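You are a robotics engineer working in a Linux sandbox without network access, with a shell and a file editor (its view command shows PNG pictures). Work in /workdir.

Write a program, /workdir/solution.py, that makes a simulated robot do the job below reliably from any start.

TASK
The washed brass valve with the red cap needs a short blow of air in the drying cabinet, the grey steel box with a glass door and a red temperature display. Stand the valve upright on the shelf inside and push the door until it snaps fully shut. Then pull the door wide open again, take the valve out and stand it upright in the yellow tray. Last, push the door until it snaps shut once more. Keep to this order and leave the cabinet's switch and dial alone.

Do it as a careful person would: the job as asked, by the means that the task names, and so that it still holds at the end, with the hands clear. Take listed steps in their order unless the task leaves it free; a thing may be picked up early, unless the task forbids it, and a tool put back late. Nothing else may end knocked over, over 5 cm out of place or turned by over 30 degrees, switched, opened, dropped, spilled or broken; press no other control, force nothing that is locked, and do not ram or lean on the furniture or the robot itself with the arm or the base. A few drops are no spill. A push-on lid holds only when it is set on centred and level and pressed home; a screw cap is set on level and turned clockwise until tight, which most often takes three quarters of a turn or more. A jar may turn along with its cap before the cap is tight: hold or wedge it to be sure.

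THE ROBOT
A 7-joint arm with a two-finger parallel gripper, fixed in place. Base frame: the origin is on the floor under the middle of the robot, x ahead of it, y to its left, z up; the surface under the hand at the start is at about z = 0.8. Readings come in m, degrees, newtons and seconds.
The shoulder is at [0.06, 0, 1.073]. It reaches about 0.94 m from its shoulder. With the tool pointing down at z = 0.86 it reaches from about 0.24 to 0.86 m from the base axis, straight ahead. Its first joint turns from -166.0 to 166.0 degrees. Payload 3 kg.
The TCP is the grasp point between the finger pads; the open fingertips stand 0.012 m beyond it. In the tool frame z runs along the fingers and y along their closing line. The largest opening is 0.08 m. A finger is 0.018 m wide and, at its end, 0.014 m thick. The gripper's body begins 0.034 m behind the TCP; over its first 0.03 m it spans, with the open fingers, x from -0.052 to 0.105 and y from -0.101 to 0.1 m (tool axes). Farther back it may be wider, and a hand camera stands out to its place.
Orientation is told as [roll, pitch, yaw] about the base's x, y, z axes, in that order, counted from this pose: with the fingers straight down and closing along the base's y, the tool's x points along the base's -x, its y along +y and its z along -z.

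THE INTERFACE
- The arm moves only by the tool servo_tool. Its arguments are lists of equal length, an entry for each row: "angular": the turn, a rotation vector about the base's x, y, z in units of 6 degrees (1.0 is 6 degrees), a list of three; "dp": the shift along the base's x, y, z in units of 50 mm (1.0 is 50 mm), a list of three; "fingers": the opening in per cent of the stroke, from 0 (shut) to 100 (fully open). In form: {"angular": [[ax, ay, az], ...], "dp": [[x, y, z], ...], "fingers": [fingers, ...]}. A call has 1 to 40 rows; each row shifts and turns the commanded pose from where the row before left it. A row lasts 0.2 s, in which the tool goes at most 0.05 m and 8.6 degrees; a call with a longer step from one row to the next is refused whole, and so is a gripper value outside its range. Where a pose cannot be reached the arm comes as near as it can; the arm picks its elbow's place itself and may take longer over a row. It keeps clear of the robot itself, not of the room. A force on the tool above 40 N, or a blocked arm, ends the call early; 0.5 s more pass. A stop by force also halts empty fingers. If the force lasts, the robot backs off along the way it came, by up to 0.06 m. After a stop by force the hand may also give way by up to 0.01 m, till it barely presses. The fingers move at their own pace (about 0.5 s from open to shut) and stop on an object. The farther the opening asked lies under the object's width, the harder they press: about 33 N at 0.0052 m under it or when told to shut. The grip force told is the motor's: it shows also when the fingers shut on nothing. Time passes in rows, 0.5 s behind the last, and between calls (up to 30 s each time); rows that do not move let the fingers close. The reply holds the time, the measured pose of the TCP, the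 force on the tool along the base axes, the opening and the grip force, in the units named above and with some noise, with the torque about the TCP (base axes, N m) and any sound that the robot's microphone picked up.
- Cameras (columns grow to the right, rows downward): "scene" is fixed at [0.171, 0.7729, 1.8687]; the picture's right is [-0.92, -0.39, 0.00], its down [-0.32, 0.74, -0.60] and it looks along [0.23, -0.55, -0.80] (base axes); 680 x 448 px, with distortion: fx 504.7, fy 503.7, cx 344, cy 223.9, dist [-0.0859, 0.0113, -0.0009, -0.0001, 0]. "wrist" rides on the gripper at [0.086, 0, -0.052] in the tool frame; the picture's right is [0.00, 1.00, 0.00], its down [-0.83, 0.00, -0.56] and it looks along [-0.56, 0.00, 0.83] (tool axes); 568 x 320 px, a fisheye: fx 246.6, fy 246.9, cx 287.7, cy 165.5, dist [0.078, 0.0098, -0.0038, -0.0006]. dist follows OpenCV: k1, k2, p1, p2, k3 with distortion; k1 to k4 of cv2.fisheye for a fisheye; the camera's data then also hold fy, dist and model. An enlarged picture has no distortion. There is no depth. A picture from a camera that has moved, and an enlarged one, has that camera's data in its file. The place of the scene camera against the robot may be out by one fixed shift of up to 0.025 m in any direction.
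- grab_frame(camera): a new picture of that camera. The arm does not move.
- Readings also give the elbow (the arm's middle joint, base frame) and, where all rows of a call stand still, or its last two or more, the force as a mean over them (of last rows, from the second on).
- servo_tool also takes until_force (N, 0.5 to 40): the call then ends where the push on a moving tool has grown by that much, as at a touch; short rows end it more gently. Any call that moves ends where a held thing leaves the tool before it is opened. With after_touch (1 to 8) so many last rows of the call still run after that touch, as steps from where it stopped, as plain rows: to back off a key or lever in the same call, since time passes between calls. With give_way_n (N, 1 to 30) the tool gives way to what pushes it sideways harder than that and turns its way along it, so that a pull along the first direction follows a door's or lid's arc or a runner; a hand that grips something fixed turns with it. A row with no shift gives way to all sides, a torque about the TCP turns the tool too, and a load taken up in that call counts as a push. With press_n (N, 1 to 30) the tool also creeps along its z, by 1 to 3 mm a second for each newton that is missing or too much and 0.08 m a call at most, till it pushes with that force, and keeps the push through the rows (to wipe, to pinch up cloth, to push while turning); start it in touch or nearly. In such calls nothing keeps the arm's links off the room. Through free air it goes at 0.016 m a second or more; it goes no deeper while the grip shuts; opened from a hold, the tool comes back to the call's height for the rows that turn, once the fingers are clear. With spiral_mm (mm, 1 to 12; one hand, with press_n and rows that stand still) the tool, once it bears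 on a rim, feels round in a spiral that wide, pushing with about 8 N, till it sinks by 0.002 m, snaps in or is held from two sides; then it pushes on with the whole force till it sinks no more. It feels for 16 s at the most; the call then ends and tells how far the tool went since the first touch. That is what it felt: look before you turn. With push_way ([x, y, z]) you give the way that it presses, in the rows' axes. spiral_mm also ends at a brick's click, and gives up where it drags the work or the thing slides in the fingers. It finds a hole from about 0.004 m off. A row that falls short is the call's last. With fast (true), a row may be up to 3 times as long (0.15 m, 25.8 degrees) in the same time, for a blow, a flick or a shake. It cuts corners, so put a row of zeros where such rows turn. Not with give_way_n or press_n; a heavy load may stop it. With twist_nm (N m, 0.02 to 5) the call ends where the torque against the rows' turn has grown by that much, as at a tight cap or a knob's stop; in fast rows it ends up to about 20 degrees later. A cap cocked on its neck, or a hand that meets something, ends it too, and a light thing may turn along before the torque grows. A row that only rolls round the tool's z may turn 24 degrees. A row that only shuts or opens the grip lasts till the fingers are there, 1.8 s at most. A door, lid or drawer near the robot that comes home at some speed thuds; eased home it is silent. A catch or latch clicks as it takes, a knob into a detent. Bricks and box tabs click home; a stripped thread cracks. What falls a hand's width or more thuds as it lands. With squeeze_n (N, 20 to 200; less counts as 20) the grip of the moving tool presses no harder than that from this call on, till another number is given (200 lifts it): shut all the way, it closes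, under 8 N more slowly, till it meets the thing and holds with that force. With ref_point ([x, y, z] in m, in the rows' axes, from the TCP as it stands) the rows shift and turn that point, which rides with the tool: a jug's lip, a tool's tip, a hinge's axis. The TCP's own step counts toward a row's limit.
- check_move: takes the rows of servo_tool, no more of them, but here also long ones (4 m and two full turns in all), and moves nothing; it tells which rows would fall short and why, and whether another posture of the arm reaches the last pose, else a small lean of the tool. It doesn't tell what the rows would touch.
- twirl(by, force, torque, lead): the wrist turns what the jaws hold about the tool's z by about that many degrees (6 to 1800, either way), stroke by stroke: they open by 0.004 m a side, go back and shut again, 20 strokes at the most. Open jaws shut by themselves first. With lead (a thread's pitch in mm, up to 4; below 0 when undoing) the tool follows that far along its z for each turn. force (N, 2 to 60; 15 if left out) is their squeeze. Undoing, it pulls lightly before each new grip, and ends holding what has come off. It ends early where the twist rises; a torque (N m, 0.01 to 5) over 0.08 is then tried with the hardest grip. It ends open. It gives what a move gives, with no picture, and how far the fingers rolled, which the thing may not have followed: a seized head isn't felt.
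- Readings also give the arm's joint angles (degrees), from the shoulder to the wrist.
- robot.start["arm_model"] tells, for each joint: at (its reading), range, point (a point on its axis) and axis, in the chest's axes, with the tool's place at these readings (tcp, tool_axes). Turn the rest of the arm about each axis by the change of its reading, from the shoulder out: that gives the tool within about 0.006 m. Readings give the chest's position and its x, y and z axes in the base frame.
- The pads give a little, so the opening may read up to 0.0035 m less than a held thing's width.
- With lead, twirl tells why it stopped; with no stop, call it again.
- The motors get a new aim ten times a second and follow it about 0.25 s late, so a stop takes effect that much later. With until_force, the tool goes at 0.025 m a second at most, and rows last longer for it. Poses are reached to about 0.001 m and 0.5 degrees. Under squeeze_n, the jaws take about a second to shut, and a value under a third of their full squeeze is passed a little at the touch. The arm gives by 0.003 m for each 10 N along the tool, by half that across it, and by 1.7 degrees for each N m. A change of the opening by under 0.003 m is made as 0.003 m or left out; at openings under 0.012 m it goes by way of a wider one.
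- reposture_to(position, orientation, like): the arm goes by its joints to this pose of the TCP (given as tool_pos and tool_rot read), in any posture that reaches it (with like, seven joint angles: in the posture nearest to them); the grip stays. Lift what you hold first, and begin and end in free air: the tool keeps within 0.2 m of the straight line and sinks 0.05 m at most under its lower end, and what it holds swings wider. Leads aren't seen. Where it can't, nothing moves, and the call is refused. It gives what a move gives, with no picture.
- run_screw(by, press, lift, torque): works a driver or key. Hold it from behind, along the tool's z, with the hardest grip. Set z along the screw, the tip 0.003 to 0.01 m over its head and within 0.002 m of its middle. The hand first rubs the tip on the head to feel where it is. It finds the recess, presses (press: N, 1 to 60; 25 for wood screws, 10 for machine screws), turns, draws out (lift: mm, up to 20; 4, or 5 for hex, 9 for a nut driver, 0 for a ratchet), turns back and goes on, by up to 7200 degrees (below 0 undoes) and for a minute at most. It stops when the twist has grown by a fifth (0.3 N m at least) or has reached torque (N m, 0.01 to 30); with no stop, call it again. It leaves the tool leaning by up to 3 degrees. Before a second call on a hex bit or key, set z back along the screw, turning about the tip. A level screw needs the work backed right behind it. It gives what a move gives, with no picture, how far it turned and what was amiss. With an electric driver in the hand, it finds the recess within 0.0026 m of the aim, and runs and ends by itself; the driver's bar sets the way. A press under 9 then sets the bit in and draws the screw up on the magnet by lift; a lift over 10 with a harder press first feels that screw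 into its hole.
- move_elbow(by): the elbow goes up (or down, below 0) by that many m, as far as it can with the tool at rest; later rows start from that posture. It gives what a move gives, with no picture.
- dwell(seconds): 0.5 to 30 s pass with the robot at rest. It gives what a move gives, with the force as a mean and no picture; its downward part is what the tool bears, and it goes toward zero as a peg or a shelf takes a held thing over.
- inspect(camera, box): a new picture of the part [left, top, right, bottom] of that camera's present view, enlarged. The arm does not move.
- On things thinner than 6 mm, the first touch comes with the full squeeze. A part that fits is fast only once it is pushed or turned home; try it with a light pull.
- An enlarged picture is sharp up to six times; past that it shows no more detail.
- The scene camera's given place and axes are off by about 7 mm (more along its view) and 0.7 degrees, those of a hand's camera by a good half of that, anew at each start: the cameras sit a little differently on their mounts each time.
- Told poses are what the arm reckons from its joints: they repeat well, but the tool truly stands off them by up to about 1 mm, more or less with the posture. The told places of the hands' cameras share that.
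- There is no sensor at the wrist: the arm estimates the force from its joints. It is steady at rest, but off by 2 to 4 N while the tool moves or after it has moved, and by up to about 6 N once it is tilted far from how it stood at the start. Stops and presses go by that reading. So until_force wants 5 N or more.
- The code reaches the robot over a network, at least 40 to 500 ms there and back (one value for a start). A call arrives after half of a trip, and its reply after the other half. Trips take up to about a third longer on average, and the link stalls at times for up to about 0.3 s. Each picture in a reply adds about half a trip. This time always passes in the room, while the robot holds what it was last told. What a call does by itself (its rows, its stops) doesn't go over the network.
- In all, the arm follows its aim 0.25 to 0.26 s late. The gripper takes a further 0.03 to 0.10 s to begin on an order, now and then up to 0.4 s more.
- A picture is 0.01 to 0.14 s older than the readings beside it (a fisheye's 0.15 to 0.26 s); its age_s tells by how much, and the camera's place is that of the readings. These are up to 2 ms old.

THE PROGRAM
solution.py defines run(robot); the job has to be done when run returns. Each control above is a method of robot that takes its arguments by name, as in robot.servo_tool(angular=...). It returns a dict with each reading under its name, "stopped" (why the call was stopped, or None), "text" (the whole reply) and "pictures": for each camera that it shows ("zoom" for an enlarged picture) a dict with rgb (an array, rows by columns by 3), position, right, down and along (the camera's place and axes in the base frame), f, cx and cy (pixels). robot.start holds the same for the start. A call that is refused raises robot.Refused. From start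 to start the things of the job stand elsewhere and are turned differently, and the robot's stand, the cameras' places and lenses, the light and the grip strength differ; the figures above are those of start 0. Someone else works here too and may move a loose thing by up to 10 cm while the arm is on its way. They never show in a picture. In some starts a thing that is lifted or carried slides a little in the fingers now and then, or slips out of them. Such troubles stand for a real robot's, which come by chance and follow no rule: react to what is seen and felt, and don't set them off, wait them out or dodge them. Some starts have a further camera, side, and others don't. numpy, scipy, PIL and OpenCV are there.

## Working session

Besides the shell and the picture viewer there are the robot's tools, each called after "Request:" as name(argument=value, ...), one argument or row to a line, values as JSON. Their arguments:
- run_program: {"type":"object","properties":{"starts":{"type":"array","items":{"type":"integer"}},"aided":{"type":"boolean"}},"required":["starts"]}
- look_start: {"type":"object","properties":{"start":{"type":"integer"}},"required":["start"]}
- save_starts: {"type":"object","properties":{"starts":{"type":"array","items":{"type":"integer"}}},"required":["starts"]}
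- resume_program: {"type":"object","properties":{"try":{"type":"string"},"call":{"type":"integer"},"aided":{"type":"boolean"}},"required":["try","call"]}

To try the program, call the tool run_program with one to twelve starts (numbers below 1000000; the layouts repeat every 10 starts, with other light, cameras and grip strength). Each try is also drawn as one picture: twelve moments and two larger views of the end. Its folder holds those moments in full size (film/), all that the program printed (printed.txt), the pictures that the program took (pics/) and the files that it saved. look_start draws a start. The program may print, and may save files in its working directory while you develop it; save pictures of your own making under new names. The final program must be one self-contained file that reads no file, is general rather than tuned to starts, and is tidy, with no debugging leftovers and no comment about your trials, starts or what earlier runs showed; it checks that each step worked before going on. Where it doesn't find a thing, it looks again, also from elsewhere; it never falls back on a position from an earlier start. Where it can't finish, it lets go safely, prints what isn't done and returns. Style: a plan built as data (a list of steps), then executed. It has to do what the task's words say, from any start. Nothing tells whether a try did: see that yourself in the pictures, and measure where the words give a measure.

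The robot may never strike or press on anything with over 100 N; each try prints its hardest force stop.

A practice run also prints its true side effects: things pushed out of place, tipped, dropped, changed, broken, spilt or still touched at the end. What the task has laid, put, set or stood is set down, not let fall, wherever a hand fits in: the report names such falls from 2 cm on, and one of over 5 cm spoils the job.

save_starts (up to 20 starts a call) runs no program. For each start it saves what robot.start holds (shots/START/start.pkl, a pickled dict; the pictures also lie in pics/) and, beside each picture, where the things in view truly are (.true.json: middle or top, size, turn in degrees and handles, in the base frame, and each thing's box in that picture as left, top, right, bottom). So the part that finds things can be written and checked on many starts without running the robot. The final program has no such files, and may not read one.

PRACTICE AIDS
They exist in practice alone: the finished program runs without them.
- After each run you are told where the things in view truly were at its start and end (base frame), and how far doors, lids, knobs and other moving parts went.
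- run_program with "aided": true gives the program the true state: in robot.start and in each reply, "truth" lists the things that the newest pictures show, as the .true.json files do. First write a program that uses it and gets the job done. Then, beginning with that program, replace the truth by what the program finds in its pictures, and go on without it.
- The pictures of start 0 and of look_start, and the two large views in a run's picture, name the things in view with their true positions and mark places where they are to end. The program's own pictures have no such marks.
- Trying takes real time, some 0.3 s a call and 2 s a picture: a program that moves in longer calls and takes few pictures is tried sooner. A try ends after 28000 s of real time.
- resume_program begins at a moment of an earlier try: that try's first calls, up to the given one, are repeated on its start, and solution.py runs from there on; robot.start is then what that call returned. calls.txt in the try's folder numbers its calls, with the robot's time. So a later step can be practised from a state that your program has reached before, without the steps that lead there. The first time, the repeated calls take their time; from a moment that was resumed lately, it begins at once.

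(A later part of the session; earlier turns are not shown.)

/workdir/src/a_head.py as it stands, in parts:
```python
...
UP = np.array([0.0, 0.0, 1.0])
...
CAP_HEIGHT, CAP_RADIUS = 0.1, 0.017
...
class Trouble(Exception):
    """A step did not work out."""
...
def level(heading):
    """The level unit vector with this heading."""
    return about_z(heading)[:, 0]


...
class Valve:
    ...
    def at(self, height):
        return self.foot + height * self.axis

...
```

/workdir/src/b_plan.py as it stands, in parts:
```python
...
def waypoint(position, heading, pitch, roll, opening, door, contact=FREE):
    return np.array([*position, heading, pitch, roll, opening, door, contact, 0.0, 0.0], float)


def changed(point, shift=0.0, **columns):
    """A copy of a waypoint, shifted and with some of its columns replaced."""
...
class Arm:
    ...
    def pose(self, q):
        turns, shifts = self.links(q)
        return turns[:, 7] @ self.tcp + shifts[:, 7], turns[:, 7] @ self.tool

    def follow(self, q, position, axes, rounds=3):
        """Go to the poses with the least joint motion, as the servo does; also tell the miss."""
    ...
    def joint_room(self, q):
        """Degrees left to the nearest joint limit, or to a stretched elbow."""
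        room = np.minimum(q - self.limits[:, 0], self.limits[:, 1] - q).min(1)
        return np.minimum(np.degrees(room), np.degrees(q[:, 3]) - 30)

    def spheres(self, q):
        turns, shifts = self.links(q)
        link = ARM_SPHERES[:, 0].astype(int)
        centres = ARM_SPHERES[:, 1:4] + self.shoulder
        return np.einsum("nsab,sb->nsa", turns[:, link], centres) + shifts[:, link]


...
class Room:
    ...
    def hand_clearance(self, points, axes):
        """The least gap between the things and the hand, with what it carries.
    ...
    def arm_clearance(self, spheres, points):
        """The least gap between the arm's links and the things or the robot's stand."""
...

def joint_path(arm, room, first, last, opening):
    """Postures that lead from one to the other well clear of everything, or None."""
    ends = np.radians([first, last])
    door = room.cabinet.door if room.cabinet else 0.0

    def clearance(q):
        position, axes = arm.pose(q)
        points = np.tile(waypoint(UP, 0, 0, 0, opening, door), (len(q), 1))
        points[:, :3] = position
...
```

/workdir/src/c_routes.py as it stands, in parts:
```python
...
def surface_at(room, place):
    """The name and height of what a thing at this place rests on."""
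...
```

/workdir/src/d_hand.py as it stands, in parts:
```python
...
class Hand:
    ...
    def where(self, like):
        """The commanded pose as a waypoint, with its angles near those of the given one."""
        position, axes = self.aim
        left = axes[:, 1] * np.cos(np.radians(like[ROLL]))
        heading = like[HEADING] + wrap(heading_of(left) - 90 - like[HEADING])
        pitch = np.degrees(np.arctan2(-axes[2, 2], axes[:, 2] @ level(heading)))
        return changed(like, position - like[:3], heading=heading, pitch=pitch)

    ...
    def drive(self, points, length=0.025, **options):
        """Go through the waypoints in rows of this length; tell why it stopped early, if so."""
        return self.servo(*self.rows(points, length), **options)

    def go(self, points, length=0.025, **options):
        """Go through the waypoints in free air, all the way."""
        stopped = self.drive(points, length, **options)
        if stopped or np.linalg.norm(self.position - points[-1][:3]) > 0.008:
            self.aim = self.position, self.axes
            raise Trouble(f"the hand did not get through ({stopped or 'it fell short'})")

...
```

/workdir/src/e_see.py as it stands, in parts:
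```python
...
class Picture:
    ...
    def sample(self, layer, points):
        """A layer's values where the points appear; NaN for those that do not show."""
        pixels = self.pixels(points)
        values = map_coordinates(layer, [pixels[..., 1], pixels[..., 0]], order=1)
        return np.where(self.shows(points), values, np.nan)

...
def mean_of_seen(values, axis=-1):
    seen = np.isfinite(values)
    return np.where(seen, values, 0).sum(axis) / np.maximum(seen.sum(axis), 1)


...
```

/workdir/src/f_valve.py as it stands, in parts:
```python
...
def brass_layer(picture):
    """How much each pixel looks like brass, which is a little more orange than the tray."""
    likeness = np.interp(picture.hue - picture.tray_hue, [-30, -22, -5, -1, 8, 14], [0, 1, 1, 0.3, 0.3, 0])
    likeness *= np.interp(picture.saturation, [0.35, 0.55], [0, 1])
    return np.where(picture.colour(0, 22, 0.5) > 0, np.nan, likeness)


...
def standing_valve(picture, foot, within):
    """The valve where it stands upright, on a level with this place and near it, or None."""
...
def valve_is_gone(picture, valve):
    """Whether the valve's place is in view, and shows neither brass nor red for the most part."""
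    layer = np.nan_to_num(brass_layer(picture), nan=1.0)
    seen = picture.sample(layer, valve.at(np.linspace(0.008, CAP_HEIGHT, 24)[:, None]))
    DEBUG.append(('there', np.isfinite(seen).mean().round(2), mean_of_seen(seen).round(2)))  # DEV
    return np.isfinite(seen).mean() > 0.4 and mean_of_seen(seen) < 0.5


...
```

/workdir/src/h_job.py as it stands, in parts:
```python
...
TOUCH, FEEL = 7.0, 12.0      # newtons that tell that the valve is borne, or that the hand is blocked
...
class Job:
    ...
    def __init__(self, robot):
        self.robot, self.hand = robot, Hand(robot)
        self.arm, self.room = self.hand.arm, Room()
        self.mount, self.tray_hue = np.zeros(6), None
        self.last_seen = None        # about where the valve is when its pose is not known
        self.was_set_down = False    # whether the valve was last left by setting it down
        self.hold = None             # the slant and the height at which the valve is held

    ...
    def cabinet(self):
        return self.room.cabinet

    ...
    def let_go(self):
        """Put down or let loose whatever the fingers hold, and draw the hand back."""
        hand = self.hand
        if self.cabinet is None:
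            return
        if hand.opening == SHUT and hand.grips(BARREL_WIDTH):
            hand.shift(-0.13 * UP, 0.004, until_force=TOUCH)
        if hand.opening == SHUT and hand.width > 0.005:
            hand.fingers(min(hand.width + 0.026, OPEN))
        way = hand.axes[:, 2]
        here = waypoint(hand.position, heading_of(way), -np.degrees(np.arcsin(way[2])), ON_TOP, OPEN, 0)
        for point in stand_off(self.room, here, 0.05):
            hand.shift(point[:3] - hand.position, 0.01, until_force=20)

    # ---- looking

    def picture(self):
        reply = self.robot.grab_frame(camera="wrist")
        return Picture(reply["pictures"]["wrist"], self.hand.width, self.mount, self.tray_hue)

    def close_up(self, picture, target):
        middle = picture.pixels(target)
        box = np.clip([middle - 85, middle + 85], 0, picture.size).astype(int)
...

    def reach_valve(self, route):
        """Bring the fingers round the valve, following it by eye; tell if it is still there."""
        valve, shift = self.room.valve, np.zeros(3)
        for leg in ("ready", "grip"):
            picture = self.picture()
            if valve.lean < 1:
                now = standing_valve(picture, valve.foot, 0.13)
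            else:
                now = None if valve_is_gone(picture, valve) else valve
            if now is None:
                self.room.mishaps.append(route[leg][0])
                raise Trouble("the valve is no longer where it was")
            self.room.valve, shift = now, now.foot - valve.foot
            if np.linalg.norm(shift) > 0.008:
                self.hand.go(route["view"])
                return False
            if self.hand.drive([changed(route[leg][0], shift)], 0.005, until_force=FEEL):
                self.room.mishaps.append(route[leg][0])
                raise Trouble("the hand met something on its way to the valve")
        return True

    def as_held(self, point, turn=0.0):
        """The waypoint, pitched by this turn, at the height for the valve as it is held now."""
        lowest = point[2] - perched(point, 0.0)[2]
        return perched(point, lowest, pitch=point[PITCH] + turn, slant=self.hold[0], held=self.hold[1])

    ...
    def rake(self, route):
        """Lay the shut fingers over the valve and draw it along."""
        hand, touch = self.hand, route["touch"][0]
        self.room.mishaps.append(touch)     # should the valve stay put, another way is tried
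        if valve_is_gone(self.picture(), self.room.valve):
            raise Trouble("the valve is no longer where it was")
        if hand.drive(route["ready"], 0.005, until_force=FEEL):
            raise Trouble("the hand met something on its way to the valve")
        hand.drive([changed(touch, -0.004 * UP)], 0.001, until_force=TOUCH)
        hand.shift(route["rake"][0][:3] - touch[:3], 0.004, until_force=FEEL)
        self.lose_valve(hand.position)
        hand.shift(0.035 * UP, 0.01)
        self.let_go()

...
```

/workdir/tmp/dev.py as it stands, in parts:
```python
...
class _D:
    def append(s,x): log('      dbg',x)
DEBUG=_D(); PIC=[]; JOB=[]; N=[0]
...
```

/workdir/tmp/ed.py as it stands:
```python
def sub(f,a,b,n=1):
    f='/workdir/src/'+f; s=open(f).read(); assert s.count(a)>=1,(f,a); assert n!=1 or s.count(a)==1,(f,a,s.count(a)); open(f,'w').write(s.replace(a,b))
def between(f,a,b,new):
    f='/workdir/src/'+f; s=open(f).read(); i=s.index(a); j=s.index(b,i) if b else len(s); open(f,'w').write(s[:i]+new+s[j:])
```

```bash
cd /workdir && cat src/f_valve.py src/g_tray.py; cat tmp/dev.py tmp/build.sh tmp/brief.sh tmp/show.sh tmp/ed.py
```

```text
# ---------------------------------------------------------------- seeing the valve

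def ring(count):
    angles = np.linspace(0, 2 * np.pi, count, endpoint=False)
    return np.c_[np.cos(angles), np.sin(angles)]


# The corners of the red cap, from its middle: a disc with a bar on it.
CAP_CORNERS = np.array(
    [(x, y, z) for x, y in CAP_RADIUS * ring(20) for z in (0.094, 0.0965)]
    + list(product((-0.0155, 0.0155), (-0.004, 0.004), (0.115,)))
    + list(product((-0.0135, 0.0135), (-0.003, 0.003), (0.116,)))) - CAP_HEIGHT * UP

# How freely a fit may shift the valve along x, y, z and lean it about x, y of its own frame.
ONLY_SHIFT = (1.0, 1.0, 1.0, 1e-4, 1e-4)
ON_THE_LEVEL = (1.0, 1.0, 0.001, 1e-4, 1e-4)
IN_THE_HAND = (0.02, 0.02, 0.05, 0.01, 0.2)


class RedPatch:
    """A red patch in a picture, held as the cone of rays that encloses it."""

    def __init__(self, picture, pixels):
        self.picture = picture
        rays = picture.rays(pixels)
        self.way = unit(rays.mean(0))
        normals = ring(24) @ frame_along(self.way, picture.axes[:, 0])[:, :2].T
        spans = rays @ normals.T / (rays @ self.way)[:, None]
        bounds = spans.max(0) + 0.3 / picture.focal[0]
        self.across = 2 * bounds.mean()
        outermost = pixels[spans.argmax(0)]
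        whole = (outermost > 0).all(1) & (outermost < picture.size - 1).all(1)
        self.normals, self.bounds = normals[whole], bounds[whole]

    def may_be_cap(self, place):
        """Whether a cap at this place would show about here and about this large."""
        sight = place - self.picture.position
        aside = np.linalg.norm(np.cross(sight, self.way))
        return aside < 0.012 and 0.024 < self.across * (sight @ self.way) < 0.046

    def misses(self, corners):
        """How far the corners' outline lies outside the patch, in units of what is usual."""
        sight = corners - self.picture.position
        depth = sight @ self.way
        spans = (sight @ self.normals.T / depth[:, None]).max(0)
        return (spans - self.bounds) / (0.0004 / depth.mean() + 0.5 / self.picture.focal[0])


def red_patches(picture):
    patches = []
    for blob in picture.blobs(picture.colour(0, 20, 0.33) * (picture.redness > 0.03), 30):
        redness = picture.redness[blob[:, 1], blob[:, 0]]
        if np.percentile(picture.saturation[blob[:, 1], blob[:, 0]], 80) > 0.55:
            patches.append(RedPatch(picture, blob[redness > 0.4 * np.percentile(redness, 65)]))
    return [patch for patch in patches if len(patch.bounds) >= 12]


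def fit_cap(patches, valve, play, across=UP[::-1]):
    """The valve near the given one whose cap fits the patches best, and the misfit.

    The play is how freely it may shift along x, y, z and lean about x, y of its own frame.
    """
    frame = frame_along(valve.axis, across)

    def corners(state):
        lean = frame @ Rotation.from_rotvec([*state[3:5], 0]).as_matrix()
        turned = CAP_CORNERS @ (lean @ about_z(np.degrees(state[5]))).T
        return valve.at(CAP_HEIGHT) + frame @ state[:3] + turned, lean[:, 2]

    def residuals(state):
        points, _ = corners(state)
        return np.concatenate([patch.misses(points) for patch in patches] + [state[:5] / play])

    fit = min((least_squares(residuals, [0, 0, 0, 0, 0, spin], x_scale=[0.02] * 3 + [1] * 3,
                             loss="soft_l1", max_nfev=25) for spin in (0.0, 1.0, 2.1)),
              key=lambda fit: fit.cost)
    axis = corners(fit.x)[1]
    foot = valve.at(CAP_HEIGHT) + frame @ fit.x[:3] - CAP_HEIGHT * axis
    return Valve(foot, axis), np.sqrt(np.mean(fit.fun[:-5] ** 2))


def brass_layer(picture):
    """How much each pixel looks like brass, which is a little more orange than the tray."""
    likeness = np.interp(picture.hue - picture.tray_hue, [-30, -22, -5, -1, 8, 14], [0, 1, 1, 0.3, 0.3, 0])
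    likeness *= np.interp(picture.saturation, [0.35, 0.55], [0, 1])
    return np.where(picture.colour(0, 22, 0.5) > 0, np.nan, likeness)


def brass_scores(pictures, cap, axes):
    """For each way that the valve may point from this cap: how well a brass body shows there."""
    scores = []
    for picture in pictures:
        middles = cap - np.linspace(0.02, 0.095, 12)[:, None] * axes[:, None]
        sides = unit(np.cross(axes, cap - picture.position))
        offsets = np.array([-0.022, -0.011, 0.0, 0.011, 0.022])
        points = middles[:, :, None] + offsets[:, None] * sides[:, None, None]
        values = picture.sample(brass_layer(picture), points)
        inside, beside = mean_of_seen(values[..., 1:4]), mean_of_seen(values[..., ::4])
        scores.append(np.where(np.isfinite(values[..., 2]), inside - beside, 0.1).mean(1))
    return np.mean(scores, 0)


def standing_valve(picture, foot, within):
    """The valve where it stands upright, on a level with this place and near it, or None."""
    best, found = 1.4, None
    for patch in red_patches(picture):
        if patch.way[2] < -0.05:
            cap = picture.position + patch.way * (foot[2] + CAP_HEIGHT - picture.position[2]) / patch.way[2]
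            if np.linalg.norm((cap - foot)[:2]) < within + 0.01 and patch.may_be_cap(cap):
                valve, misfit = fit_cap([patch], Valve(cap - CAP_HEIGHT * UP), ON_THE_LEVEL)
                if misfit < best and np.linalg.norm(valve.foot - foot) < within:
                    best, found = misfit, Valve(np.r_[valve.foot[:2], foot[2]])
    return found


def crossing(a, b):
    """The point nearest to the middle rays of two patches."""
    planes = [np.eye(3) - np.outer(patch.way, patch.way) for patch in (a, b)]
    return np.linalg.solve(sum(planes), planes[0] @ a.picture.position + planes[1] @ b.picture.position)


def rest_scores(room, cap, axes):
    """For each way that the valve may point from this cap: whether its foot is borne there."""
    body = cap - np.linspace(0.045, 0.088, 4)[:, None] * axes[:, None]
    gaps = [np.abs(room.floor_gaps(body).min(1) - 0.014)]
    if room.tray is not None:
        gaps.append(np.abs(room.tray.gaps(body).min(1) - 0.014) + 0.005)
    return 0.15 * np.exp(-(np.min(gaps, 0) / 0.008) ** 2)


def any_valve(pictures, room):
    """The valve, however it stands or lies, from pictures out of several places; or None."""
    cabinet = room.cabinet
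    patches = [patch for picture in pictures for patch in red_patches(picture)]
    caps = []
    for a, b in combinations(patches, 2):
        if a.picture is not b.picture and a.way @ b.way < 0.985:
            cap = crossing(a, b)
            x, y, z = cabinet.from_base(cap)
            on_bench = BENCH_EDGE_X - 0.05 < x < 0.3 and -1.3 < y < 0.4 and 0 < z < 0.22
            new = all(np.linalg.norm(cap - other) > 0.02 for other in caps)
            if on_bench and new and a.may_be_cap(cap) and b.may_be_cap(cap):
                caps.append(cap)
    ways = unit(np.random.default_rng(2).normal(size=(2000, 3)))
    nudges = ways[:300] * np.linspace(0, 0.2, 300)[:, None]
    best, found = 0.36, None
    for cap in caps:
        own = [patch for patch in patches if patch.may_be_cap(cap)]
        views = [patch.picture for patch in own]
        axes = ways[cap[2] - CAP_HEIGHT * ways[:, 2] > cabinet.origin[2] - 0.012]
        axis = axes[np.argmax(brass_scores(views, cap, axes) + rest_scores(room, cap, axes))]
        for _ in range(2):
            valve, misfit = fit_cap(own, Valve(cap - CAP_HEIGHT * axis, axis), ONLY_SHIFT)
            cap, axes = valve.at(CAP_HEIGHT), unit(axis + nudges)
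            scores = brass_scores(views, cap, axes) + rest_scores(room, cap, axes)
            axis = unit(axes[scores > scores.max() - 0.03].mean(0))
        DEBUG.append(('cap', cabinet.from_base(cap).round(3), axis, len(own), round(scores.max(), 2), round(misfit, 2)))  # DEV
        if scores.max() > best and misfit < 2.5:
            best, found = scores.max(), Valve(cap - CAP_HEIGHT * axis, axis)
    return found


def settled(valve, room, slack):
    """The valve set right if it is within this many degrees of standing or lying on a surface."""
    cap = valve.at(CAP_HEIGHT)
    for place in (valve.foot, valve.at(0.05)):
        _, z = surface_at(room, place)
        if valve.lean < slack and abs(cap[2] - z - CAP_HEIGHT) < 0.012:
            return Valve(np.r_[cap[:2], z])
        if abs(valve.lean - 90) < slack and abs(cap[2] - z - CAP_RADIUS) < 0.008:
            axis = unit(valve.axis * [1, 1, 0])
            return Valve(np.r_[cap[:2], z + CAP_RADIUS] - CAP_HEIGHT * axis, axis)
    return valve


def valve_is_gone(picture, valve):
    """Whether the valve's place is in view, and shows neither brass nor red for the most part."""
    layer = np.nan_to_num(brass_layer(picture), nan=1.0)
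    seen = picture.sample(layer, valve.at(np.linspace(0.008, CAP_HEIGHT, 24)[:, None]))
    DEBUG.append(('there', np.isfinite(seen).mean().round(2), mean_of_seen(seen).round(2)))  # DEV
    return np.isfinite(seen).mean() > 0.4 and mean_of_seen(seen) < 0.5


def seen_hold(picture, point):
    """The slant and the height at which the hand at this waypoint holds the valve; NaN if unseen."""
    way, valve = tool_axes(point)[:, 2], held_valve(point)
    sight = valve.at(CAP_HEIGHT) - picture.position
    for patch in red_patches(picture)[:3]:
        if patch.way @ unit(sight) > 0.93 and 0.02 < patch.across * np.linalg.norm(sight) < 0.05:
            found, misfit = fit_cap([patch], valve, IN_THE_HAND, way)
            slant = np.degrees(np.arcsin(-way @ found.axis))
            held = (valve.at(point[HELD]) - found.foot) @ found.axis
            DEBUG.append(('held', round(slant - point[SLANT], 1), round(held - point[HELD], 4), round(misfit, 1)))  # DEV
            if misfit < 4.5 and abs(point[SLANT]) < 45:
                return np.array([slant if misfit < 2 else np.nan, held])
    return np.full(2, np.nan)


# ---------------------------------------------------------------- seeing the tray

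def tray_layer(picture, dimmest=0.0):
    yellow = picture.colour(picture.tray_hue, 6, 0.68)
    return yellow * (picture.value > dimmest * np.median(picture.value[yellow > 0])) if yellow.any() else yellow


def grid(low, high, step):
    ticks = [np.arange(a, b + step / 2, step) for a, b in zip(low, high)]
    return np.stack(np.meshgrid(*ticks, indexing="ij"), -1)


def fit_tray(pictures, around, reach, turn):
    """Where the yellow tray stands, within this reach and turn of a frame; or None."""
    span = reach + 0.26
    cells = grid((-span, -span, 0), (span, span, 0), CELL)[:, :, 0]
    places = around.to_base(cells)
    # The tray's footprint is what shows yellow both at the height of its foot and of its rim.
    seen = [np.min([picture.sample(tray_layer(picture), places + z * UP) for z in (0, TRAY_RIM_Z)], 0)
            for picture in pictures]
    votes = mean_of_seen(np.array(seen) - 0.35, axis=0).astype(np.float32)
    middle = (len(cells) - 1) / 2
    apart = np.linalg.norm(cells, axis=-1)
    size = tuple(int(2 * half / CELL + 1.5) for half in TRAY_HALF[::-1])
    best, found = 0.06, None
    for angle in np.arange(-turn, turn + 0.1, 1.0):
        turned = cv2.warpAffine(votes, cv2.getRotationMatrix2D((middle, middle), -angle, 1), votes.shape)
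        scores = np.where(apart < reach, cv2.blur(turned, size) - 0.02 * apart, 0)
        k = np.unravel_index(np.argmax(scores), scores.shape)
        if scores[k] > best:
            best = scores[k]
            found = Tray(around.to_base(about_z(angle) @ cells[k]), around.yaw + angle)
    DEBUG.append(('tray', best))  # DEV
    return found


def map_tray(pictures, tray):
    """The tray with its distances filled in: what no picture sees yellow through is a part."""
    cells = grid(*TRAY_GRID, CELL)
    places = tray.to_base(cells)
    clear = np.any([picture.sample(tray_layer(picture, 0.65), places) > 0.6 for picture in pictures], 0)
    inset = (TRAY_HALF - np.abs(cells[..., :2])).min(-1)
    z = cells[..., 2]
    footprint = binary_opening((~clear & (z < 0.021) & (inset > 0.012)).any(2), np.ones((2, 2)))
    parts = np.logical_and.accumulate(footprint[..., None] & (~clear | (z < 0.021)), 2)
    # Over a flat part the views leave a cone; its top is where that begins to narrow.
    labels, count = label(footprint)
    for k in range(1, count + 1):
        areas = parts[labels == k].sum(0)
        if not areas[z[0, 0] > TRAY_PARTS_Z].any():
            parts[labels == k] &= areas > 0.75 * areas[0]
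    rim = (inset > -0.003) & (inset < 0.009) & (z < TRAY_RIM_Z + 0.001)
    filled = rim | parts & (z < TRAY_PARTS_Z + 0.001)
    return Tray(tray.origin, tray.yaw, distance_transform_edt(~filled) * CELL)


def tray_spots(tray):
    """Places on the tray's floor with room for the valve, each with a cost for being tight."""
    half = TRAY_HALF - 0.04
    places = tray.to_base(grid((*-half, TRAY_FLOOR_Z), (*half, TRAY_FLOOR_Z), 0.01).reshape(-1, 3))
    gaps = tray.gaps(places)
    spots = []
    for k in np.argsort(-gaps):
        if gaps[k] > 0.026 and all(np.linalg.norm(places[k] - other) > 0.02 for other, _ in spots):
            spots.append((places[k], 1.5 * np.exp(-(gaps[k] - 0.026) / 0.008)))
    return spots[:30]


def tray_has_moved(picture, tray, valve):
    """Whether much yellow, other than the valve's, shows next to the place where the tray was."""
    rows, columns = np.nonzero(tray_layer(picture)[::4, ::4])
    pixels = 4 * np.c_[columns, rows]
    body = valve.at(np.linspace(0, VALVE_HEIGHT, 6)[:, None]) - picture.position
    pixels = pixels[np.linalg.norm(np.cross(picture.rays(pixels)[:, None], body), axis=-1).min(1) > 0.04]
    beyond = np.min([(np.abs(tray.from_base(picture.at_height(pixels, z))[:, :2]) - TRAY_HALF).max(1)
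                     for z in tray.origin[2] + np.linspace(0, TRAY_RIM_Z, 4)], 0)
    near = np.linalg.norm(picture.at_height(pixels, tray.origin[2]) - picture.position, axis=1) < 0.45
    strays = (near & (beyond > 0.015) & (beyond < 0.15)).sum()
    DEBUG.append(('strays', strays, near.sum()))  # DEV
    return strays > 40 + 0.08 * near.sum()



# ---- development harness
import time, json, builtins, pickle, traceback
_LOG=open('log.txt','w')
def log(*a): builtins.print(*a,file=_LOG,flush=True)
def print(*a): builtins.print(*a); log('PRINT',*a)
np.set_printoptions(precision=4,suppress=True,linewidth=220,legacy='1.25')
class _D:
    def append(s,x): log('      dbg',x)
DEBUG=_D(); PIC=[]; JOB=[]; N=[0]
def _valve(r):
    T={t['name']:t for t in r.get('truth',[]) if 'centre' in t}
    if 'relief valve' not in T: return ''
    v=T['relief valve']; c=T.get('setting cap')
    return 'V %s tilt %s cap %s'%(v['centre'],v['tilt'],c and c['centre'])
_note=Hand.note
def note(s,r):
    extra=[l[:70] for l in r['text'].split('\n') if l.split(':')[0] not in ('t','tool_pos','tool_rot','ft_force','ft_torque','grip_width','grasp_force','joint angles','elbow','chest position','chest axes','mean force',"joints allow a turn about the tool's z of")]
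    N[0]+=1
    log('  #%d t'%N[0],r['t'],r['tool_pos'],r['tool_rot'],'F',r['ft_force'],'w',r['grip_width'],r['grasp_force'],np.round(r['joint angles']).astype(int).tolist(),_valve(r),extra or '')
    return _note(s,r)
Hand.note=note
ARM_MODEL={'at': [42.48, -9.43, 0.24, 119.44, 0.03, 69.97, 42.64], 'range': [[-164.0, 164.0], [-99.0, 99.0], [-164.0, 164.0], [6.0, 174.0], [-164.0, 164.0], [-33.0, 179.0], [-209.0, 119.0]], 'point': [[0.06, 0.0, 0.0], [0.06, 0.0, 0.0], [0.0218, -0.035, 0.3117], [0.0816, 0.0202, 0.3252], [0.3675, 0.2841, 0.2714], [0.3675, 0.2841, 0.2714], [0.4322, 0.3439, 0.1644]], 'axis': [[0.0, 0.0, 1.0], [-0.6753, 0.7375, 0.0], [-0.1209, -0.1107, 0.9865], [-0.6784, 0.7347, -0.0007], [0.6905, 0.6373, -0.3422], [-0.6783, 0.7348, -0.0002], [0.0004, 0.0001, -1.0]], 'tcp': [0.4322, 0.3439, 0.0644], 'tool_axes': [[-1.0, -0.0012, -0.0004], [-0.0012, 1.0, 0.0001], [0.0004, 0.0001, -1.0]]}
class Spy:
    def __init__(s,robot):
        s.robot=robot; s.start=robot.start; s.Refused=robot.Refused
        if 'arm_model' not in s.start: s.start=dict(s.start,arm_model=ARM_MODEL)
    def __getattr__(s,n):
        f=getattr(s.robot,n)
        if n not in('grab_frame','inspect'): return f
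        def g(**k):
            r=f(**k); N[0]+=1; h=JOB[0].hand; tag=[x.name for x in traceback.extract_stack() if x.name not in('g','picture','wrapped','<genexpr>','<listcomp>')][-2:]
            PIC.append(dict(tag='/'.join(tag),n=N[0],t=h.reading['t'],truth=r.get('truth',[]),tool_pos=h.reading['tool_pos'],tool_rot=h.reading['tool_rot'],width=h.width))
            json.dump(PIC,open('truth.json','w')); log('  #%d picture'%N[0],PIC[-1]['tag'],_valve(r),[t.get('now') for t in r.get('truth',[]) if t['name']=='dryer door']); return r
        return g
def _trace(name):
    f=getattr(Job,name)
    def wrapped(s,*a,**k):
        log('>',name,*[x for x in a if isinstance(x,(str,float))]); t=time.process_time()
        r=f(s,*a,**k); room=s.room; c=room.cabinet
        if name=='begin':
            log('   route',list(r.legs),'score %.2f gap %.3f jr %.0f'%(r.score,r.gap,r.joint_room),r.posture.round())
            if 'down' in r.legs:
                g,d=r['grip'][0],r['down'][0]; log('   grip',c.from_base(g[:3]),'h%.0f p%.0f slant %.0f held %.3f'%(wrap(g[3]-c.yaw),g[4],g[SLANT],g[HELD]),'down',c.from_base(d[:3]),'h%.0f p%.0f'%(wrap(d[3]-c.yaw),d[4]))
            if 'rake' in r.legs: g=r['touch'][0]; log('   grip RAKE',c.from_base(g[:3]),'h%.0f p%.0f'%(wrap(g[3]-c.yaw),g[4]),'to',c.from_base(r['rake'][0][:3]))
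        if name in('find_valve','survey','carry','reach_valve') and room.valve: log('   valve centre',room.valve.at(0.045),'cap',room.valve.at(0.103),'lean %.0f'%room.valve.lean,'local',c.from_base(room.valve.at(0.058)),'way %.0f'%wrap(heading_of(room.valve.axis)-c.yaw))
        if name=='survey': log('   cabinet',c.origin,c.yaw,c.door,'mount',s.mount,'tray',room.tray.origin,room.tray.yaw)
        if name=='righted': log('   hold',s.hold,'planned',a[0][SLANT:],'left lean %.0f'%held_valve(r).lean)
        if name=='valve_routes': log('   routes',len(r),'%.1fs'%(time.process_time()-t))
        if name in('survey','find_tray','find_valve','find_door'):
            pickle.dump(dict(cabinet=c and (c.origin,c.yaw,c.door),mount=s.mount,tray=room.tray and (room.tray.origin,room.tray.yaw,room.tray.distances.astype(np.float16)),valve=room.valve and (room.valve.foot,room.valve.axis)),open('state_%03d_%s.pkl'%(N[0],name),'wb'))
        return r
    setattr(Job,name,wrapped); return wrapped
_steps={getattr(Job,n):_trace(n) for n in 'begin let_go find_cabinet find_door find_tray find_valve reach_valve carry rake righted valve_routes pull_handle reach_edge press_home survey stand_valve check_valve shut_door open_door'.split()}
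PLAN=[(e[0],_steps[e[1]],*e[2:]) for e in PLAN]
_init=Job.__init__
def init(s,robot): _init(s,robot); JOB.append(s)
Job.__init__=init
_run=run
def run(robot):
    try: _run(Spy(robot))
    except Exception: log(traceback.format_exc()); raise
cd /workdir
if [ "$1" = final ]; then cat src/[a-h]_*.py | grep -v '# DEV$' > solution.py; else cat src/[a-h]_*.py tmp/dev.py $1 > solution.py; fi
python -m pyflakes solution.py 2>/dev/null; python -c "import ast;ast.parse(open('solution.py').read())"; wc -l solution.py
grep -E "PRINT|left the tool|^   grip|valve centre|^> carry|Traceback|Error|passed its limit|routes 0" /workdir/runs/$1/log.txt | sed -e 's/, /,/g' -e "s/ F \[.*\] w / w /" -e "s/\['stopped in row \([0-9]*\): the held.*/ LEFT row \1/" | awk '/valve centre/{v=$0; next} /^   grip/{print v; print; next} !/^> carry/{print}' | sed -e 's/valve centre.*lean/valve lean/' | cut -c1-190
# usage: show.sh run from to  (compact log)
awk -v a=$2 -v b=$3 '{ if (match($0,/^  #[0-9]+/)) n=substr($0,4,RLENGTH-3)+0; if (n>=a && n<=b) print }' /workdir/runs/$1/log.txt | grep -v "route \['view'\]\|^> begin\|picture look_from\|picture find_tray\|dbg ('tray'" | sed -e "s/\['view', 'ready', 'grip', 'lift'.*'back'\]/carry/" -e 's/array//g' -e "s/ F \[/ F[/" -e 's/, /,/g' | cut -c1-${4:-230}
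def sub(f,a,b,n=1):
    f='/workdir/src/'+f; s=open(f).read(); assert s.count(a)>=1,(f,a); assert n!=1 or s.count(a)==1,(f,a,s.count(a)); open(f,'w').write(s.replace(a,b))
def between(f,a,b,new):
    f='/workdir/src/'+f; s=open(f).read(); i=s.index(a); j=s.index(b,i) if b else len(s); open(f,'w').write(s[:i]+new+s[j:])
```

```bash
cd /workdir && cat src/e_see.py
```

```text
# ---------------------------------------------------------------- pictures

class Picture:
    """A picture of the hand's camera, taken with the fingers this far open.

    The mount is how far the camera sits off its told pose: a shift and a turn in its own axes.
    The tray's hue tells the camera's colour cast; till it is known, the picture's yellow serves.
    """

    def __init__(self, data, opening, mount, tray_hue=None):
        self.focal = np.array([data["f"], data.get("fy", data["f"])])
        self.centre = np.array([data["cx"], data["cy"]])
        self.fisheye = np.array(data["dist"]) if data.get("model") == "fisheye" else None
        self.told_position = np.array(data["position"])
        told = np.array([data["right"], data["down"], data["along"]]).T
        self.told_axes = Rotation.from_matrix(told).as_matrix()
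        self.opening = opening
        self.remount(mount)
        rgb = cv2.GaussianBlur(data["rgb"].astype(np.float32) / 255, (0, 0), 0.7)
        self.size = np.array(rgb.shape[1::-1])
        self.grey = rgb.mean(2)
        self.redness = rgb[..., 0] - rgb[..., 1:].max(2)
        self.hue, self.saturation, self.value = cv2.split(cv2.cvtColor(rgb, cv2.COLOR_RGB2HSV))
        yellow = self.hue[self.colour(50, 15, 0.7) > 0]
        self.tray_hue = tray_hue or (np.median(yellow) if len(yellow) > 1500 else 55.0)

    def remount(self, mount):
        self.mount = mount
        self.position = self.told_position + self.told_axes @ mount[:3]
        self.axes = self.told_axes @ Rotation.from_rotvec(mount[3:]).as_matrix()

    def colour(self, hue, spread, saturation):
        """Which pixels have about this hue and at least this saturation."""
        near = np.abs(wrap(self.hue - hue)) < spread
        return (near & (self.saturation > saturation) & (self.value > 0.06)).astype(np.float32)

    def stretch(self, angle):
        return 1 + sum(k * angle ** (2 * n + 2) for n, k in enumerate(self.fisheye))

    def pixels(self, points):
        local = (points - self.position) @ self.axes
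        if self.fisheye is None:
            scale = 1 / np.maximum(local[..., 2], 1e-6)
        else:
            aside = np.hypot(local[..., 0], local[..., 1]) + 1e-9
            angle = np.minimum(np.arctan2(aside, local[..., 2]), 1.5)
            scale = angle * self.stretch(angle) / aside
        return local[..., :2] * scale[..., None] * self.focal + self.centre

    def rays(self, pixels):
        flat = (np.asarray(pixels, float) - self.centre) / self.focal
        if self.fisheye is not None:
            angle = radius = np.linalg.norm(flat, axis=-1, keepdims=True) + 1e-9
            for _ in range(8):
                angle = radius / self.stretch(angle)
            flat = flat * np.tan(angle) / radius
        return unit(np.concatenate([flat, np.ones_like(flat[..., :1])], -1)) @ self.axes.T

    def at_height(self, pixels, z):
        rays = self.rays(pixels)
        return self.position + rays * (z - self.position[2]) / np.minimum(rays[..., 2:], -0.05)

    def shows(self, points):
        """Which points lie inside the picture and are not hidden by the hand."""
        pixels = self.pixels(points)
        rays = unit(points - self.position) @ self.axes
        shown = (pixels > 1).all(-1) & (pixels < self.size - 2).all(-1) & (rays[..., 2] > 0.45)
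        x, y, z = np.moveaxis(rays @ CAMERA_AXES.T, -1, 0)
        for face in (0.011, -0.011):
            far = (face - CAMERA_PLACE[0]) / np.minimum(x, -1e-3)
            out, ahead = np.abs(far * y) - self.opening / 2, CAMERA_PLACE[2] + far * z
            finger = (ahead < 0.018) & (out > -0.005) & (out < 0.028 - 0.45 * ahead)
            shown &= ~finger & (ahead > -0.026)
        return shown

    def sample(self, layer, points):
        """A layer's values where the points appear; NaN for those that do not show."""
        pixels = self.pixels(points)
        values = map_coordinates(layer, [pixels[..., 1], pixels[..., 0]], order=1)
        return np.where(self.shows(points), values, np.nan)

    def blobs(self, mask, least=6):
        """The pixels of each connected part of a mask, largest first."""
        count, labels, stats, _ = cv2.connectedComponentsWithStats(mask.astype(np.uint8))
        large = [k for k in np.argsort(-stats[:, 4]) if k and stats[k, 4] >= least]
        return [np.argwhere(labels == k)[:, ::-1] for k in large[:25]]


def mean_of_seen(values, axis=-1):
    seen = np.isfinite(values)
    return np.where(seen, values, 0).sum(axis) / np.maximum(seen.sum(axis), 1)


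def peak_near(scores, k):
    """Where between its neighbours the peak at this index lies, in steps."""
    if not 0 < k < len(scores) - 1:
        return 0.0
    a, b, c = scores[k - 1:k + 2]
    return 0.5 * (a - c) / min(a - 2 * b + c, -1e-9)


# ---------------------------------------------------------------- seeing the cabinet

# Patches on the cabinet's front, each painted over those before it: x, y0, y1, z0, z1, shade.
FRONT_PATCHES = np.array([
    (FRONT_X, -0.492, 0.0, 0.004, 0.36, 0.8),           # steel body
    (0.0185, -0.3345, -0.023, 0.0255, 0.3355, 0.4),     # opening
    (0.016, -0.483, -0.369, 0.0105, 0.3515, 0.2),       # control panel
    (0.013, -0.471, -0.3855, 0.293, 0.3275, 0.1),       # display
    (0.015, -0.44, -0.412, 0.2305, 0.241, 1.0),         # labels
    (0.015, -0.4695, -0.4415, 0.2175, 0.2275, 1.0),
    (0.014, -0.4695, -0.442, 0.192, 0.2025, 1.0),
    (0.015, -0.4545, -0.3975, 0.167, 0.18, 1.0),
    (0.015, -0.44, -0.412, 0.1205, 0.131, 1.0),
    (0.0145, -0.4735, -0.4465, 0.0945, 0.105, 1.0),
    (0.013, -0.455, -0.396, 0.0595, 0.073, 1.0),
])
SWITCH = np.array([0.002, -0.426, 0.1])
DIGITS = np.array([(0.015, y, z) for y in np.linspace(-0.458, -0.402, 10)
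                   for z in np.linspace(0.3, 0.318, 4)])
PANEL_MIDDLE = np.array([0.0155, -0.426, 0.18])


def front_shade(points):
    shade = np.zeros(len(points))
    _, y, z = points.T
    for _, y0, y1, z0, z1, value in FRONT_PATCHES:
        shade[(y > y0) & (y < y1) & (z > z0) & (z < z1)] = value
    return shade


def spot_cabinet(picture):
    """Roughly where the cabinet stands, by its green switch under the red display, or None."""
    front = np.array([(FRONT_X, y, z) for y in np.arange(-0.488, 0, 0.006)
                      for z in np.arange(0.015, 0.36, 0.02)])
    shade = front_shade(front)
    brightness = np.log(picture.grey + 0.02)
    red = cv2.dilate(picture.colour(0, 20, 0.4), np.ones((3, 3)))
    best, found = 0.45, None
    for blob in picture.blobs(picture.colour(140, 20, 0.55)):
        switch = picture.at_height(blob.mean(0), BENCH_Z + SWITCH[2])
        sight = switch - picture.position
        across = np.sqrt(len(blob)) / picture.focal[0] * np.linalg.norm(sight)
        if not 0.015 < across < 0.05 or np.linalg.norm(switch[:2]) > 1.2:
            continue
        for turn, nearer in product(np.arange(-80.0, 81, 2), (-0.015, 0.0, 0.015)):
            yaw = heading_of(sight) + turn
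            cabinet = Cabinet(switch - nearer * unit(sight) - about_z(yaw) @ SWITCH, yaw)
            if mean_of_seen(picture.sample(red, cabinet.to_base(DIGITS))) < 0.5:
                continue
            values = picture.sample(brightness, cabinet.to_base(front))
            seen = np.isfinite(values)
            if seen.mean() > 0.6:
                score = np.corrcoef(values[seen], shade[seen])[0, 1]
                if score > best:
                    best, found = score, cabinet
    return found


def front_edges():
    """Short pieces of the patches' edges: middle, half of the length, way to the light side."""
    pieces = []
    for x, y0, y1, z0, z1, _ in FRONT_PATCHES[1:]:
        corners = np.array([(x, y0, z0), (x, y1, z0), (x, y1, z1), (x, y0, z1), (x, y0, z0)])
        for a, b in zip(corners, corners[1:]):
            count = int(np.ceil(np.linalg.norm(b - a) / 0.03))
            normal = np.cross([1, 0, 0], unit(b - a))
            for middle in np.linspace(a, b, 2 * count + 1)[1::2]:
                dark, light = front_shade(middle + np.outer([-1e-3, 1e-3], normal))
                pieces.append((middle, 0.35 * (b - a) / count, np.sign(light - dark) * normal))
    return np.array(pieces).transpose(1, 0, 2)


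def find_edges(picture, cabinet, reach):
    """The edge pieces that show within this reach, and the ray to each in the camera's axes."""
    middles, halves, normals = front_edges()
    offsets = np.linspace(-reach - 0.002, reach + 0.002, 41)
    points = (middles[:, None, None] + offsets[:, None, None] * normals[:, None, None]
              + np.linspace(-1, 1, 7)[:, None] * halves[:, None, None])
    profiles = picture.sample(picture.grey, cabinet.to_base(points)).mean(2)
    pieces, places = [], []
    for piece, profile in enumerate(profiles):
        if np.isfinite(profile).all():
            slope = np.gradient(gaussian_filter1d(profile, 1.5))
            k = np.argmax(slope)
            rise = profile[k:k + 6].max() / (profile[max(k - 5, 0):k + 1].min() + 0.01)
            if 1 < k < len(offsets) - 2 and rise > 1.15:
                offset = offsets[k] + peak_near(slope, k) * (offsets[1] - offsets[0])
                pieces.append(piece)
                places.append(middles[piece] + offset * normals[piece])
    rays = unit(cabinet.to_base(np.reshape(places, (-1, 3))) - picture.position) @ picture.axes
    return middles[pieces], unit(halves[pieces]), rays


def fit_cabinet(pictures, cabinet):
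    """The cabinet's exact place and the camera's mount, from the edges in several views."""
    def misses(state, edges):
        guess = Cabinet(state[:3], np.degrees(state[3]))
        parts = []
        for picture, (middles, ways, rays) in zip(pictures, edges):
            picture.remount(state[4:])
            planes = np.cross(guess.to_base(middles) - picture.position, ways @ about_z(guess.yaw).T)
            parts.append((unit(planes) * (rays @ picture.axes.T)).sum(1))
        return np.concatenate(parts)

    def residuals(state, edges, scatter):
        scaled = misses(state, edges) / scatter
        tempered = np.sign(scaled) * np.sqrt(np.log1p(scaled ** 2))
        return np.r_[tempered, state[4:] / np.repeat([0.003, 0.005], 3), (state[2] - BENCH_Z) / 0.001]

    state = np.r_[cabinet.origin, np.radians(cabinet.yaw), np.zeros(6)]
    for reach in (0.02, 0.012, 0.008, 0.005, 0.003, 0.003):
        edges = [find_edges(picture, cabinet, reach) for picture in pictures]
        state = least_squares(residuals, state, x_scale=0.01, args=(edges, 0.5 * reach)).x
        cabinet = Cabinet(state[:3], np.degrees(state[3]))
    matched = (np.abs(misses(state, edges)) < 0.002).sum()
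    return (cabinet, state[4:]) if matched > 25 * len(pictures) else (None, None)


# The outline of the door and of its window: pairs of (along, outward, up) points.
DOOR_LINES = np.array([
    [(0.08, out, z), (0.32, out, z)] for out in (0.0, -0.016) for z in (0.007, 0.04, 0.325, 0.355)
] + [[(along, out, 0.06), (along, out, 0.31)] for out in (0.0, -0.016) for along in (0.325, 0.359)])
DOOR_ANGLES = np.arange(-2.0, 113, 0.5)


def door_scores(picture, cabinet):
    """How well the door's outline fits the picture at each of the angles."""
    lines = np.linspace(DOOR_LINES[:, 0], DOOR_LINES[:, 1], 33, axis=1)
    points = np.array([cabinet.on_door(lines, angle) for angle in DOOR_ANGLES])
    brightness = np.log(cv2.GaussianBlur(picture.grey, (0, 0), 0.8) + 0.02)
    down, right = (picture.sample(slope, points) for slope in np.gradient(brightness))
    ways = unit(np.gradient(picture.pixels(points), axis=2))
    across = (down * ways[..., 0] - right * ways[..., 1]).reshape(len(points), -1, 11)
    along = (down * ways[..., 1] + right * ways[..., 0]).reshape(len(points), -1, 11)
    crisp = np.maximum(np.abs(mean_of_seen(across)) - 2 * mean_of_seen(np.abs(along)), 0)
    return gaussian_filter1d(np.tanh(crisp / 0.08).sum(1), 1.5) / crisp.shape[1]


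def measure_door(pictures, cabinet):
    """The door's angle, from as many of these pictures as it takes to be sure; or None."""
    seen = []
    for picture in pictures:
        seen.append(door_scores(picture, cabinet))
        scores = np.mean(seen, 0)
        angle = DOOR_ANGLES[np.argmax(scores)]
        rival = scores[np.abs(DOOR_ANGLES - angle) > 8].max()
        DEBUG.append(('door', angle, scores.max().round(2), rival.round(2)))  # DEV
        if scores.max() > max(0.18, rival * (1 + 0.4 / len(seen) ** 2)):
            return max(angle, 0.0)
    return None
```

```bash
cd /workdir && cp -r src tmp/src_v2 && cat > tmp/e20.py <<'EOF'
exec(open('tmp/ed.py').read())
between('f_valve.py','def valve_is_gone','def seen_hold','''def valve_is_gone(picture, valve, in_tray):
    """Whether the valve's place is in view, and shows neither brass nor red for the most part."""
    layer = np.nan_to_num(brass_layer(picture), nan=1.0)
    if not in_tray:
        layer = np.minimum(layer / 0.3, 1)
    seen = picture.sample(layer, valve.at(np.linspace(0.008, CAP_HEIGHT, 24)[:, None]))
    DEBUG.append(('there', np.isfinite(seen).mean().round(2), mean_of_seen(seen).round(2)))  # DEV
    return np.isfinite(seen).mean() > 0.4 and mean_of_seen(seen) < 0.5


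''')
sub('b_plan.py','def joint_path(','''def way_out(arm, room, joints, opening):
    """Two shifts that free the hand, as there is room: back along the fingers, then out and up."""
    options = np.array(list(product((0.05, 0.025, 0.0), (0.0, 0.05, 0.1, 0.15), (0.0, 0.04, 0.08))))
    q = np.tile(np.radians(joints), (len(options), 1))
    position, axes = arm.pose(q)
    back, out, up = options.T[..., None]
    shifts = np.array([-back * axes[:, :, 2], up * UP - out * level(room.cabinet.yaw)])
    points = np.tile(waypoint(position[0], 0, 0, 0, opening, room.cabinet.door), (len(q), 1))
    gaps, stuck = [], np.zeros(len(q), bool)
    for shift in [0.0, *np.repeat(shifts / 8, 8, axis=0)]:
        points[:, :3] += shift
        q, miss = arm.follow(q, points[:, :3], axes, 2)
        stuck |= (miss > 0.002) | (arm.joint_room(q) < 0)
        gaps.append(np.minimum(room.hand_clearance(points, axes),
                               room.arm_clearance(arm.spheres(q), points)))
    stuck |= np.min(gaps, 0) < np.minimum(gaps[0] - 0.002, 0.008)
    cost = np.exp(-gaps[-1] / 0.03) + options @ [-20, 1.5, 1.0]
    return shifts[:, np.argmin(np.where(stuck, np.inf, cost))] * (not stuck.all())


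def joint_path(''')
between('h_job.py','        way = hand.axes[:, 2]\n        here =','    # ---- looking','''        for shift in way_out(self.arm, self.room, hand.joints, hand.width):
            if shift.any() and hand.shift(shift, 0.01, until_force=20):
                break

''')
sub('h_job.py','''        self.hold = None             # the slant''','''        self.doubted = np.zeros(3)   # where the fallen valve last seemed to be missing
        self.hold = None             # the slant''')
sub('h_job.py','''    def reach_valve(self, route):''','''    def follow_valve(self):
        """The valve as a new picture shows it; a fallen one has to lie where it did."""
        picture, valve = self.picture(), self.room.valve
        middle = valve.at(0.06)
        if valve.lean < 1:
            valve = standing_valve(picture, valve.foot, 0.13)
        elif np.linalg.norm(middle - self.doubted) > 0.01:     # else a second look has found it there
            if valve_is_gone(picture, valve, surface_at(self.room, middle)[0] == "tray"):
                self.doubted, valve = middle, None
        if valve is None:
            raise Trouble("the valve is no longer where it was")
        return valve

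    def reach_valve(self, route):''')
between('h_job.py','        valve, shift = self.room.valve, np.zeros(3)','            if np.linalg.norm(shift) > 0.008','''        planned = self.room.valve
        self.room.mishaps.append(route["grip"][0])      # it stays one unless the fingers get there
        for leg in ("ready", "grip"):
            self.room.valve = self.follow_valve()
            shift = self.room.valve.foot - planned.foot
''')
sub('h_job.py','''                self.room.mishaps.append(route[leg][0])
                raise Trouble("the hand met something on its way to the valve")
        return True''','''                raise Trouble("the hand met something on its way to the valve")
        self.room.mishaps.pop()
        return True''')
sub('h_job.py','''        if valve_is_gone(self.picture(), self.room.valve):
            raise Trouble("the valve is no longer where it was")
''','''        self.follow_valve()
''')
sub('h_job.py','''        hand.shift(route["rake"][0][:3] - touch[:3], 0.004, until_force=FEEL)''','''        hand.shift(-0.002 * UP, 0.001)
        hand.shift(route["rake"][0][:3] - touch[:3], 0.004, until_force=20)''')
EOF
python tmp/e20.py && grep -n "def reach_valve" -A22 src/h_job.py && sh tmp/build.sh; sh tmp/show.sh 011_start109 1 60 170 | grep -n "RAKE" -A12 | head -60
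```

```text
182:    def reach_valve(self, route):
183-        """Bring the fingers round the valve, following it by eye; tell if it is still there."""
184-        planned = self.room.valve
185-        self.room.mishaps.append(route["grip"][0])      # it stays one unless the fingers get there
186-        for leg in ("ready", "grip"):
187-            self.room.valve = self.follow_valve()
188-            shift = self.room.valve.foot - planned.foot
189-            if np.linalg.norm(shift) > 0.008:
190-                self.hand.go(route["view"])
191-                return False
192-            if self.hand.drive([changed(route[leg][0], shift)], 0.005, until_force=FEEL):
193-                raise Trouble("the hand met something on its way to the valve")
194-        self.room.mishaps.pop()
195-        return True
196-
197-    def as_held(self, point, turn=0.0):
198-        """The waypoint, pitched by this turn, at the height for the valve as it is held now."""
199-        lowest = point[2] - perched(point, 0.0)[2]
200-        return perched(point, lowest, pitch=point[PITCH] + turn, slant=self.hold[0], held=self.hold[1])
201-
202-    def righted(self, point):
203-        """The waypoint pitched, as far as there is room, to undo the valve's tilt in the fingers."""
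204-        tilt = self.hold[0] - point[SLANT]
2016 solution.py
```

```bash
cd /workdir && cat > tmp/e21.py <<'EOF'
exec(open('tmp/ed.py').read())
between('h_job.py','        planned = self.room.valve\n','    def as_held(','''        planned = self.room.valve
        try:
            for leg in ("ready", "grip"):
                self.room.valve = self.follow_valve()
                shift = self.room.valve.foot - planned.foot
                if np.linalg.norm(shift) > 0.008:
                    self.hand.go(route["view"])
                    return False
                if self.hand.drive([changed(route[leg][0], shift)], 0.005, until_force=FEEL):
                    raise Trouble("the hand met something on its way to the valve")
        except Trouble:
            self.room.mishaps.append(route["grip"][0])
            raise
        return True

''')
EOF
python tmp/e21.py && sh tmp/build.sh; ls runs | tail -12; sh tmp/brief.sh 011_start109 | head -30
```

```text
2018 solution.py
009_start101
009_start103
009_start105
009_start109
009_start110
010_start100
010_start101
010_start103
010_start108
010_start109
010_start110
011_start109
PRINT stand the valve on the shelf: the arm finds no clear way
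   valve lean 90 local [-0.0489 -0.4113  0.017 ] way -98
   grip RAKE [-0.0391 -0.3773  0.042 ] h-38 p27 to [-0.0866 -0.3407  0.042 ]
   valve lean 90 local [-0.0494 -0.4114  0.017 ] way -95
   grip RAKE [-0.0464 -0.4368  0.042 ] h-35 p27 to [-0.1201 -0.3851  0.042 ]
   valve lean 90 local [-0.0688 -0.3919  0.017 ] way -128
   grip [-0.078  -0.4027  0.0197] h-148 p115 slant 25 held 0.071 down [ 0.09  -0.18   0.157] h0 p25
  #106 t 623.3 [0.4718,0.096,0.8677] [0.3,-25.4,31.2] w 0.0 28.5 [91,-55,-101,154,-103,34,44] V [0.499,0.078,0.817] tilt 91 cap [0.441,0.079,0.816]  LEFT row 5
PRINT Looking for the valve again: the valve is not in the fingers.
   valve lean 90 local [-0.098  -0.3613  0.017 ] way 177
   grip [-0.1122 -0.3607  0.0197] h177 p115 slant 25 held 0.071 down [ 0.09  -0.18   0.157] h-12 p25
   valve lean 0 local [ 0.0852 -0.1813  0.1427] way -0
   grip [ 0.0825 -0.1807  0.157 ] h-12 p25 slant 25 held 0.071 down [-0.1133 -0.9273  0.075 ] h-84 p25
  #224 t 842.5 [0.4216,0.1196,0.8918] [-0.4,64.9,117.7] w 0.0 29.3 [64,9,-21,149,-65,70,-24] V [0.47,0.114,0.817] tilt 90 cap [0.512,0.075,0.817]  LEFT row 9
PRINT Looking for the valve again: the valve is not in the fingers.
   valve lean 90 local [-0.1028 -0.3356  0.017 ] way -43
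   grip [-0.1302 -0.3101  0.0199] h137 p78 slant 168 held 0.020 down [-0.125 -0.18   0.02 ] h135 p78
   valve lean 90 local [-0.0987 -0.2068  0.017 ] way -46
   grip [-0.0894 -0.2169  0.0199] h-66 p105 slant 15 held 0.071 down [-0.0963 -0.8586  0.075 ] h-72 p15
PRINT Looking for the valve again: the valve is no longer where it was.
   valve lean 90 local [-0.0987 -0.2067  0.017 ] way -47
   grip [-0.0893 -0.2167  0.0199] h-47 p105 slant 15 held 0.071 down [-0.0983 -0.8902  0.075 ] h-72 p15
PRINT Looking for the valve again: the valve is no longer where it was.
   valve lean 90 local [-0.099  -0.2068  0.017 ] way -46
   grip [-0.0895 -0.2168  0.0199] h-46 p105 slant 15 held 0.071 down [-0.0983 -0.8902  0.075 ] h-72 p15
PRINT Looking for the valve again: the valve is no longer where it was.
   valve lean 90 local [-0.0986 -0.2067  0.017 ] way -46
   grip [-0.0892 -0.2168  0.0199] h-66 p105 slant 15 held 0.071 down [-0.0963 -0.8586  0.075 ] h-72 p15
PRINT Looking for the valve again: the valve is no longer where it was.
   valve lean 90 local [-0.0983 -0.2072  0.017 ] way -46
```

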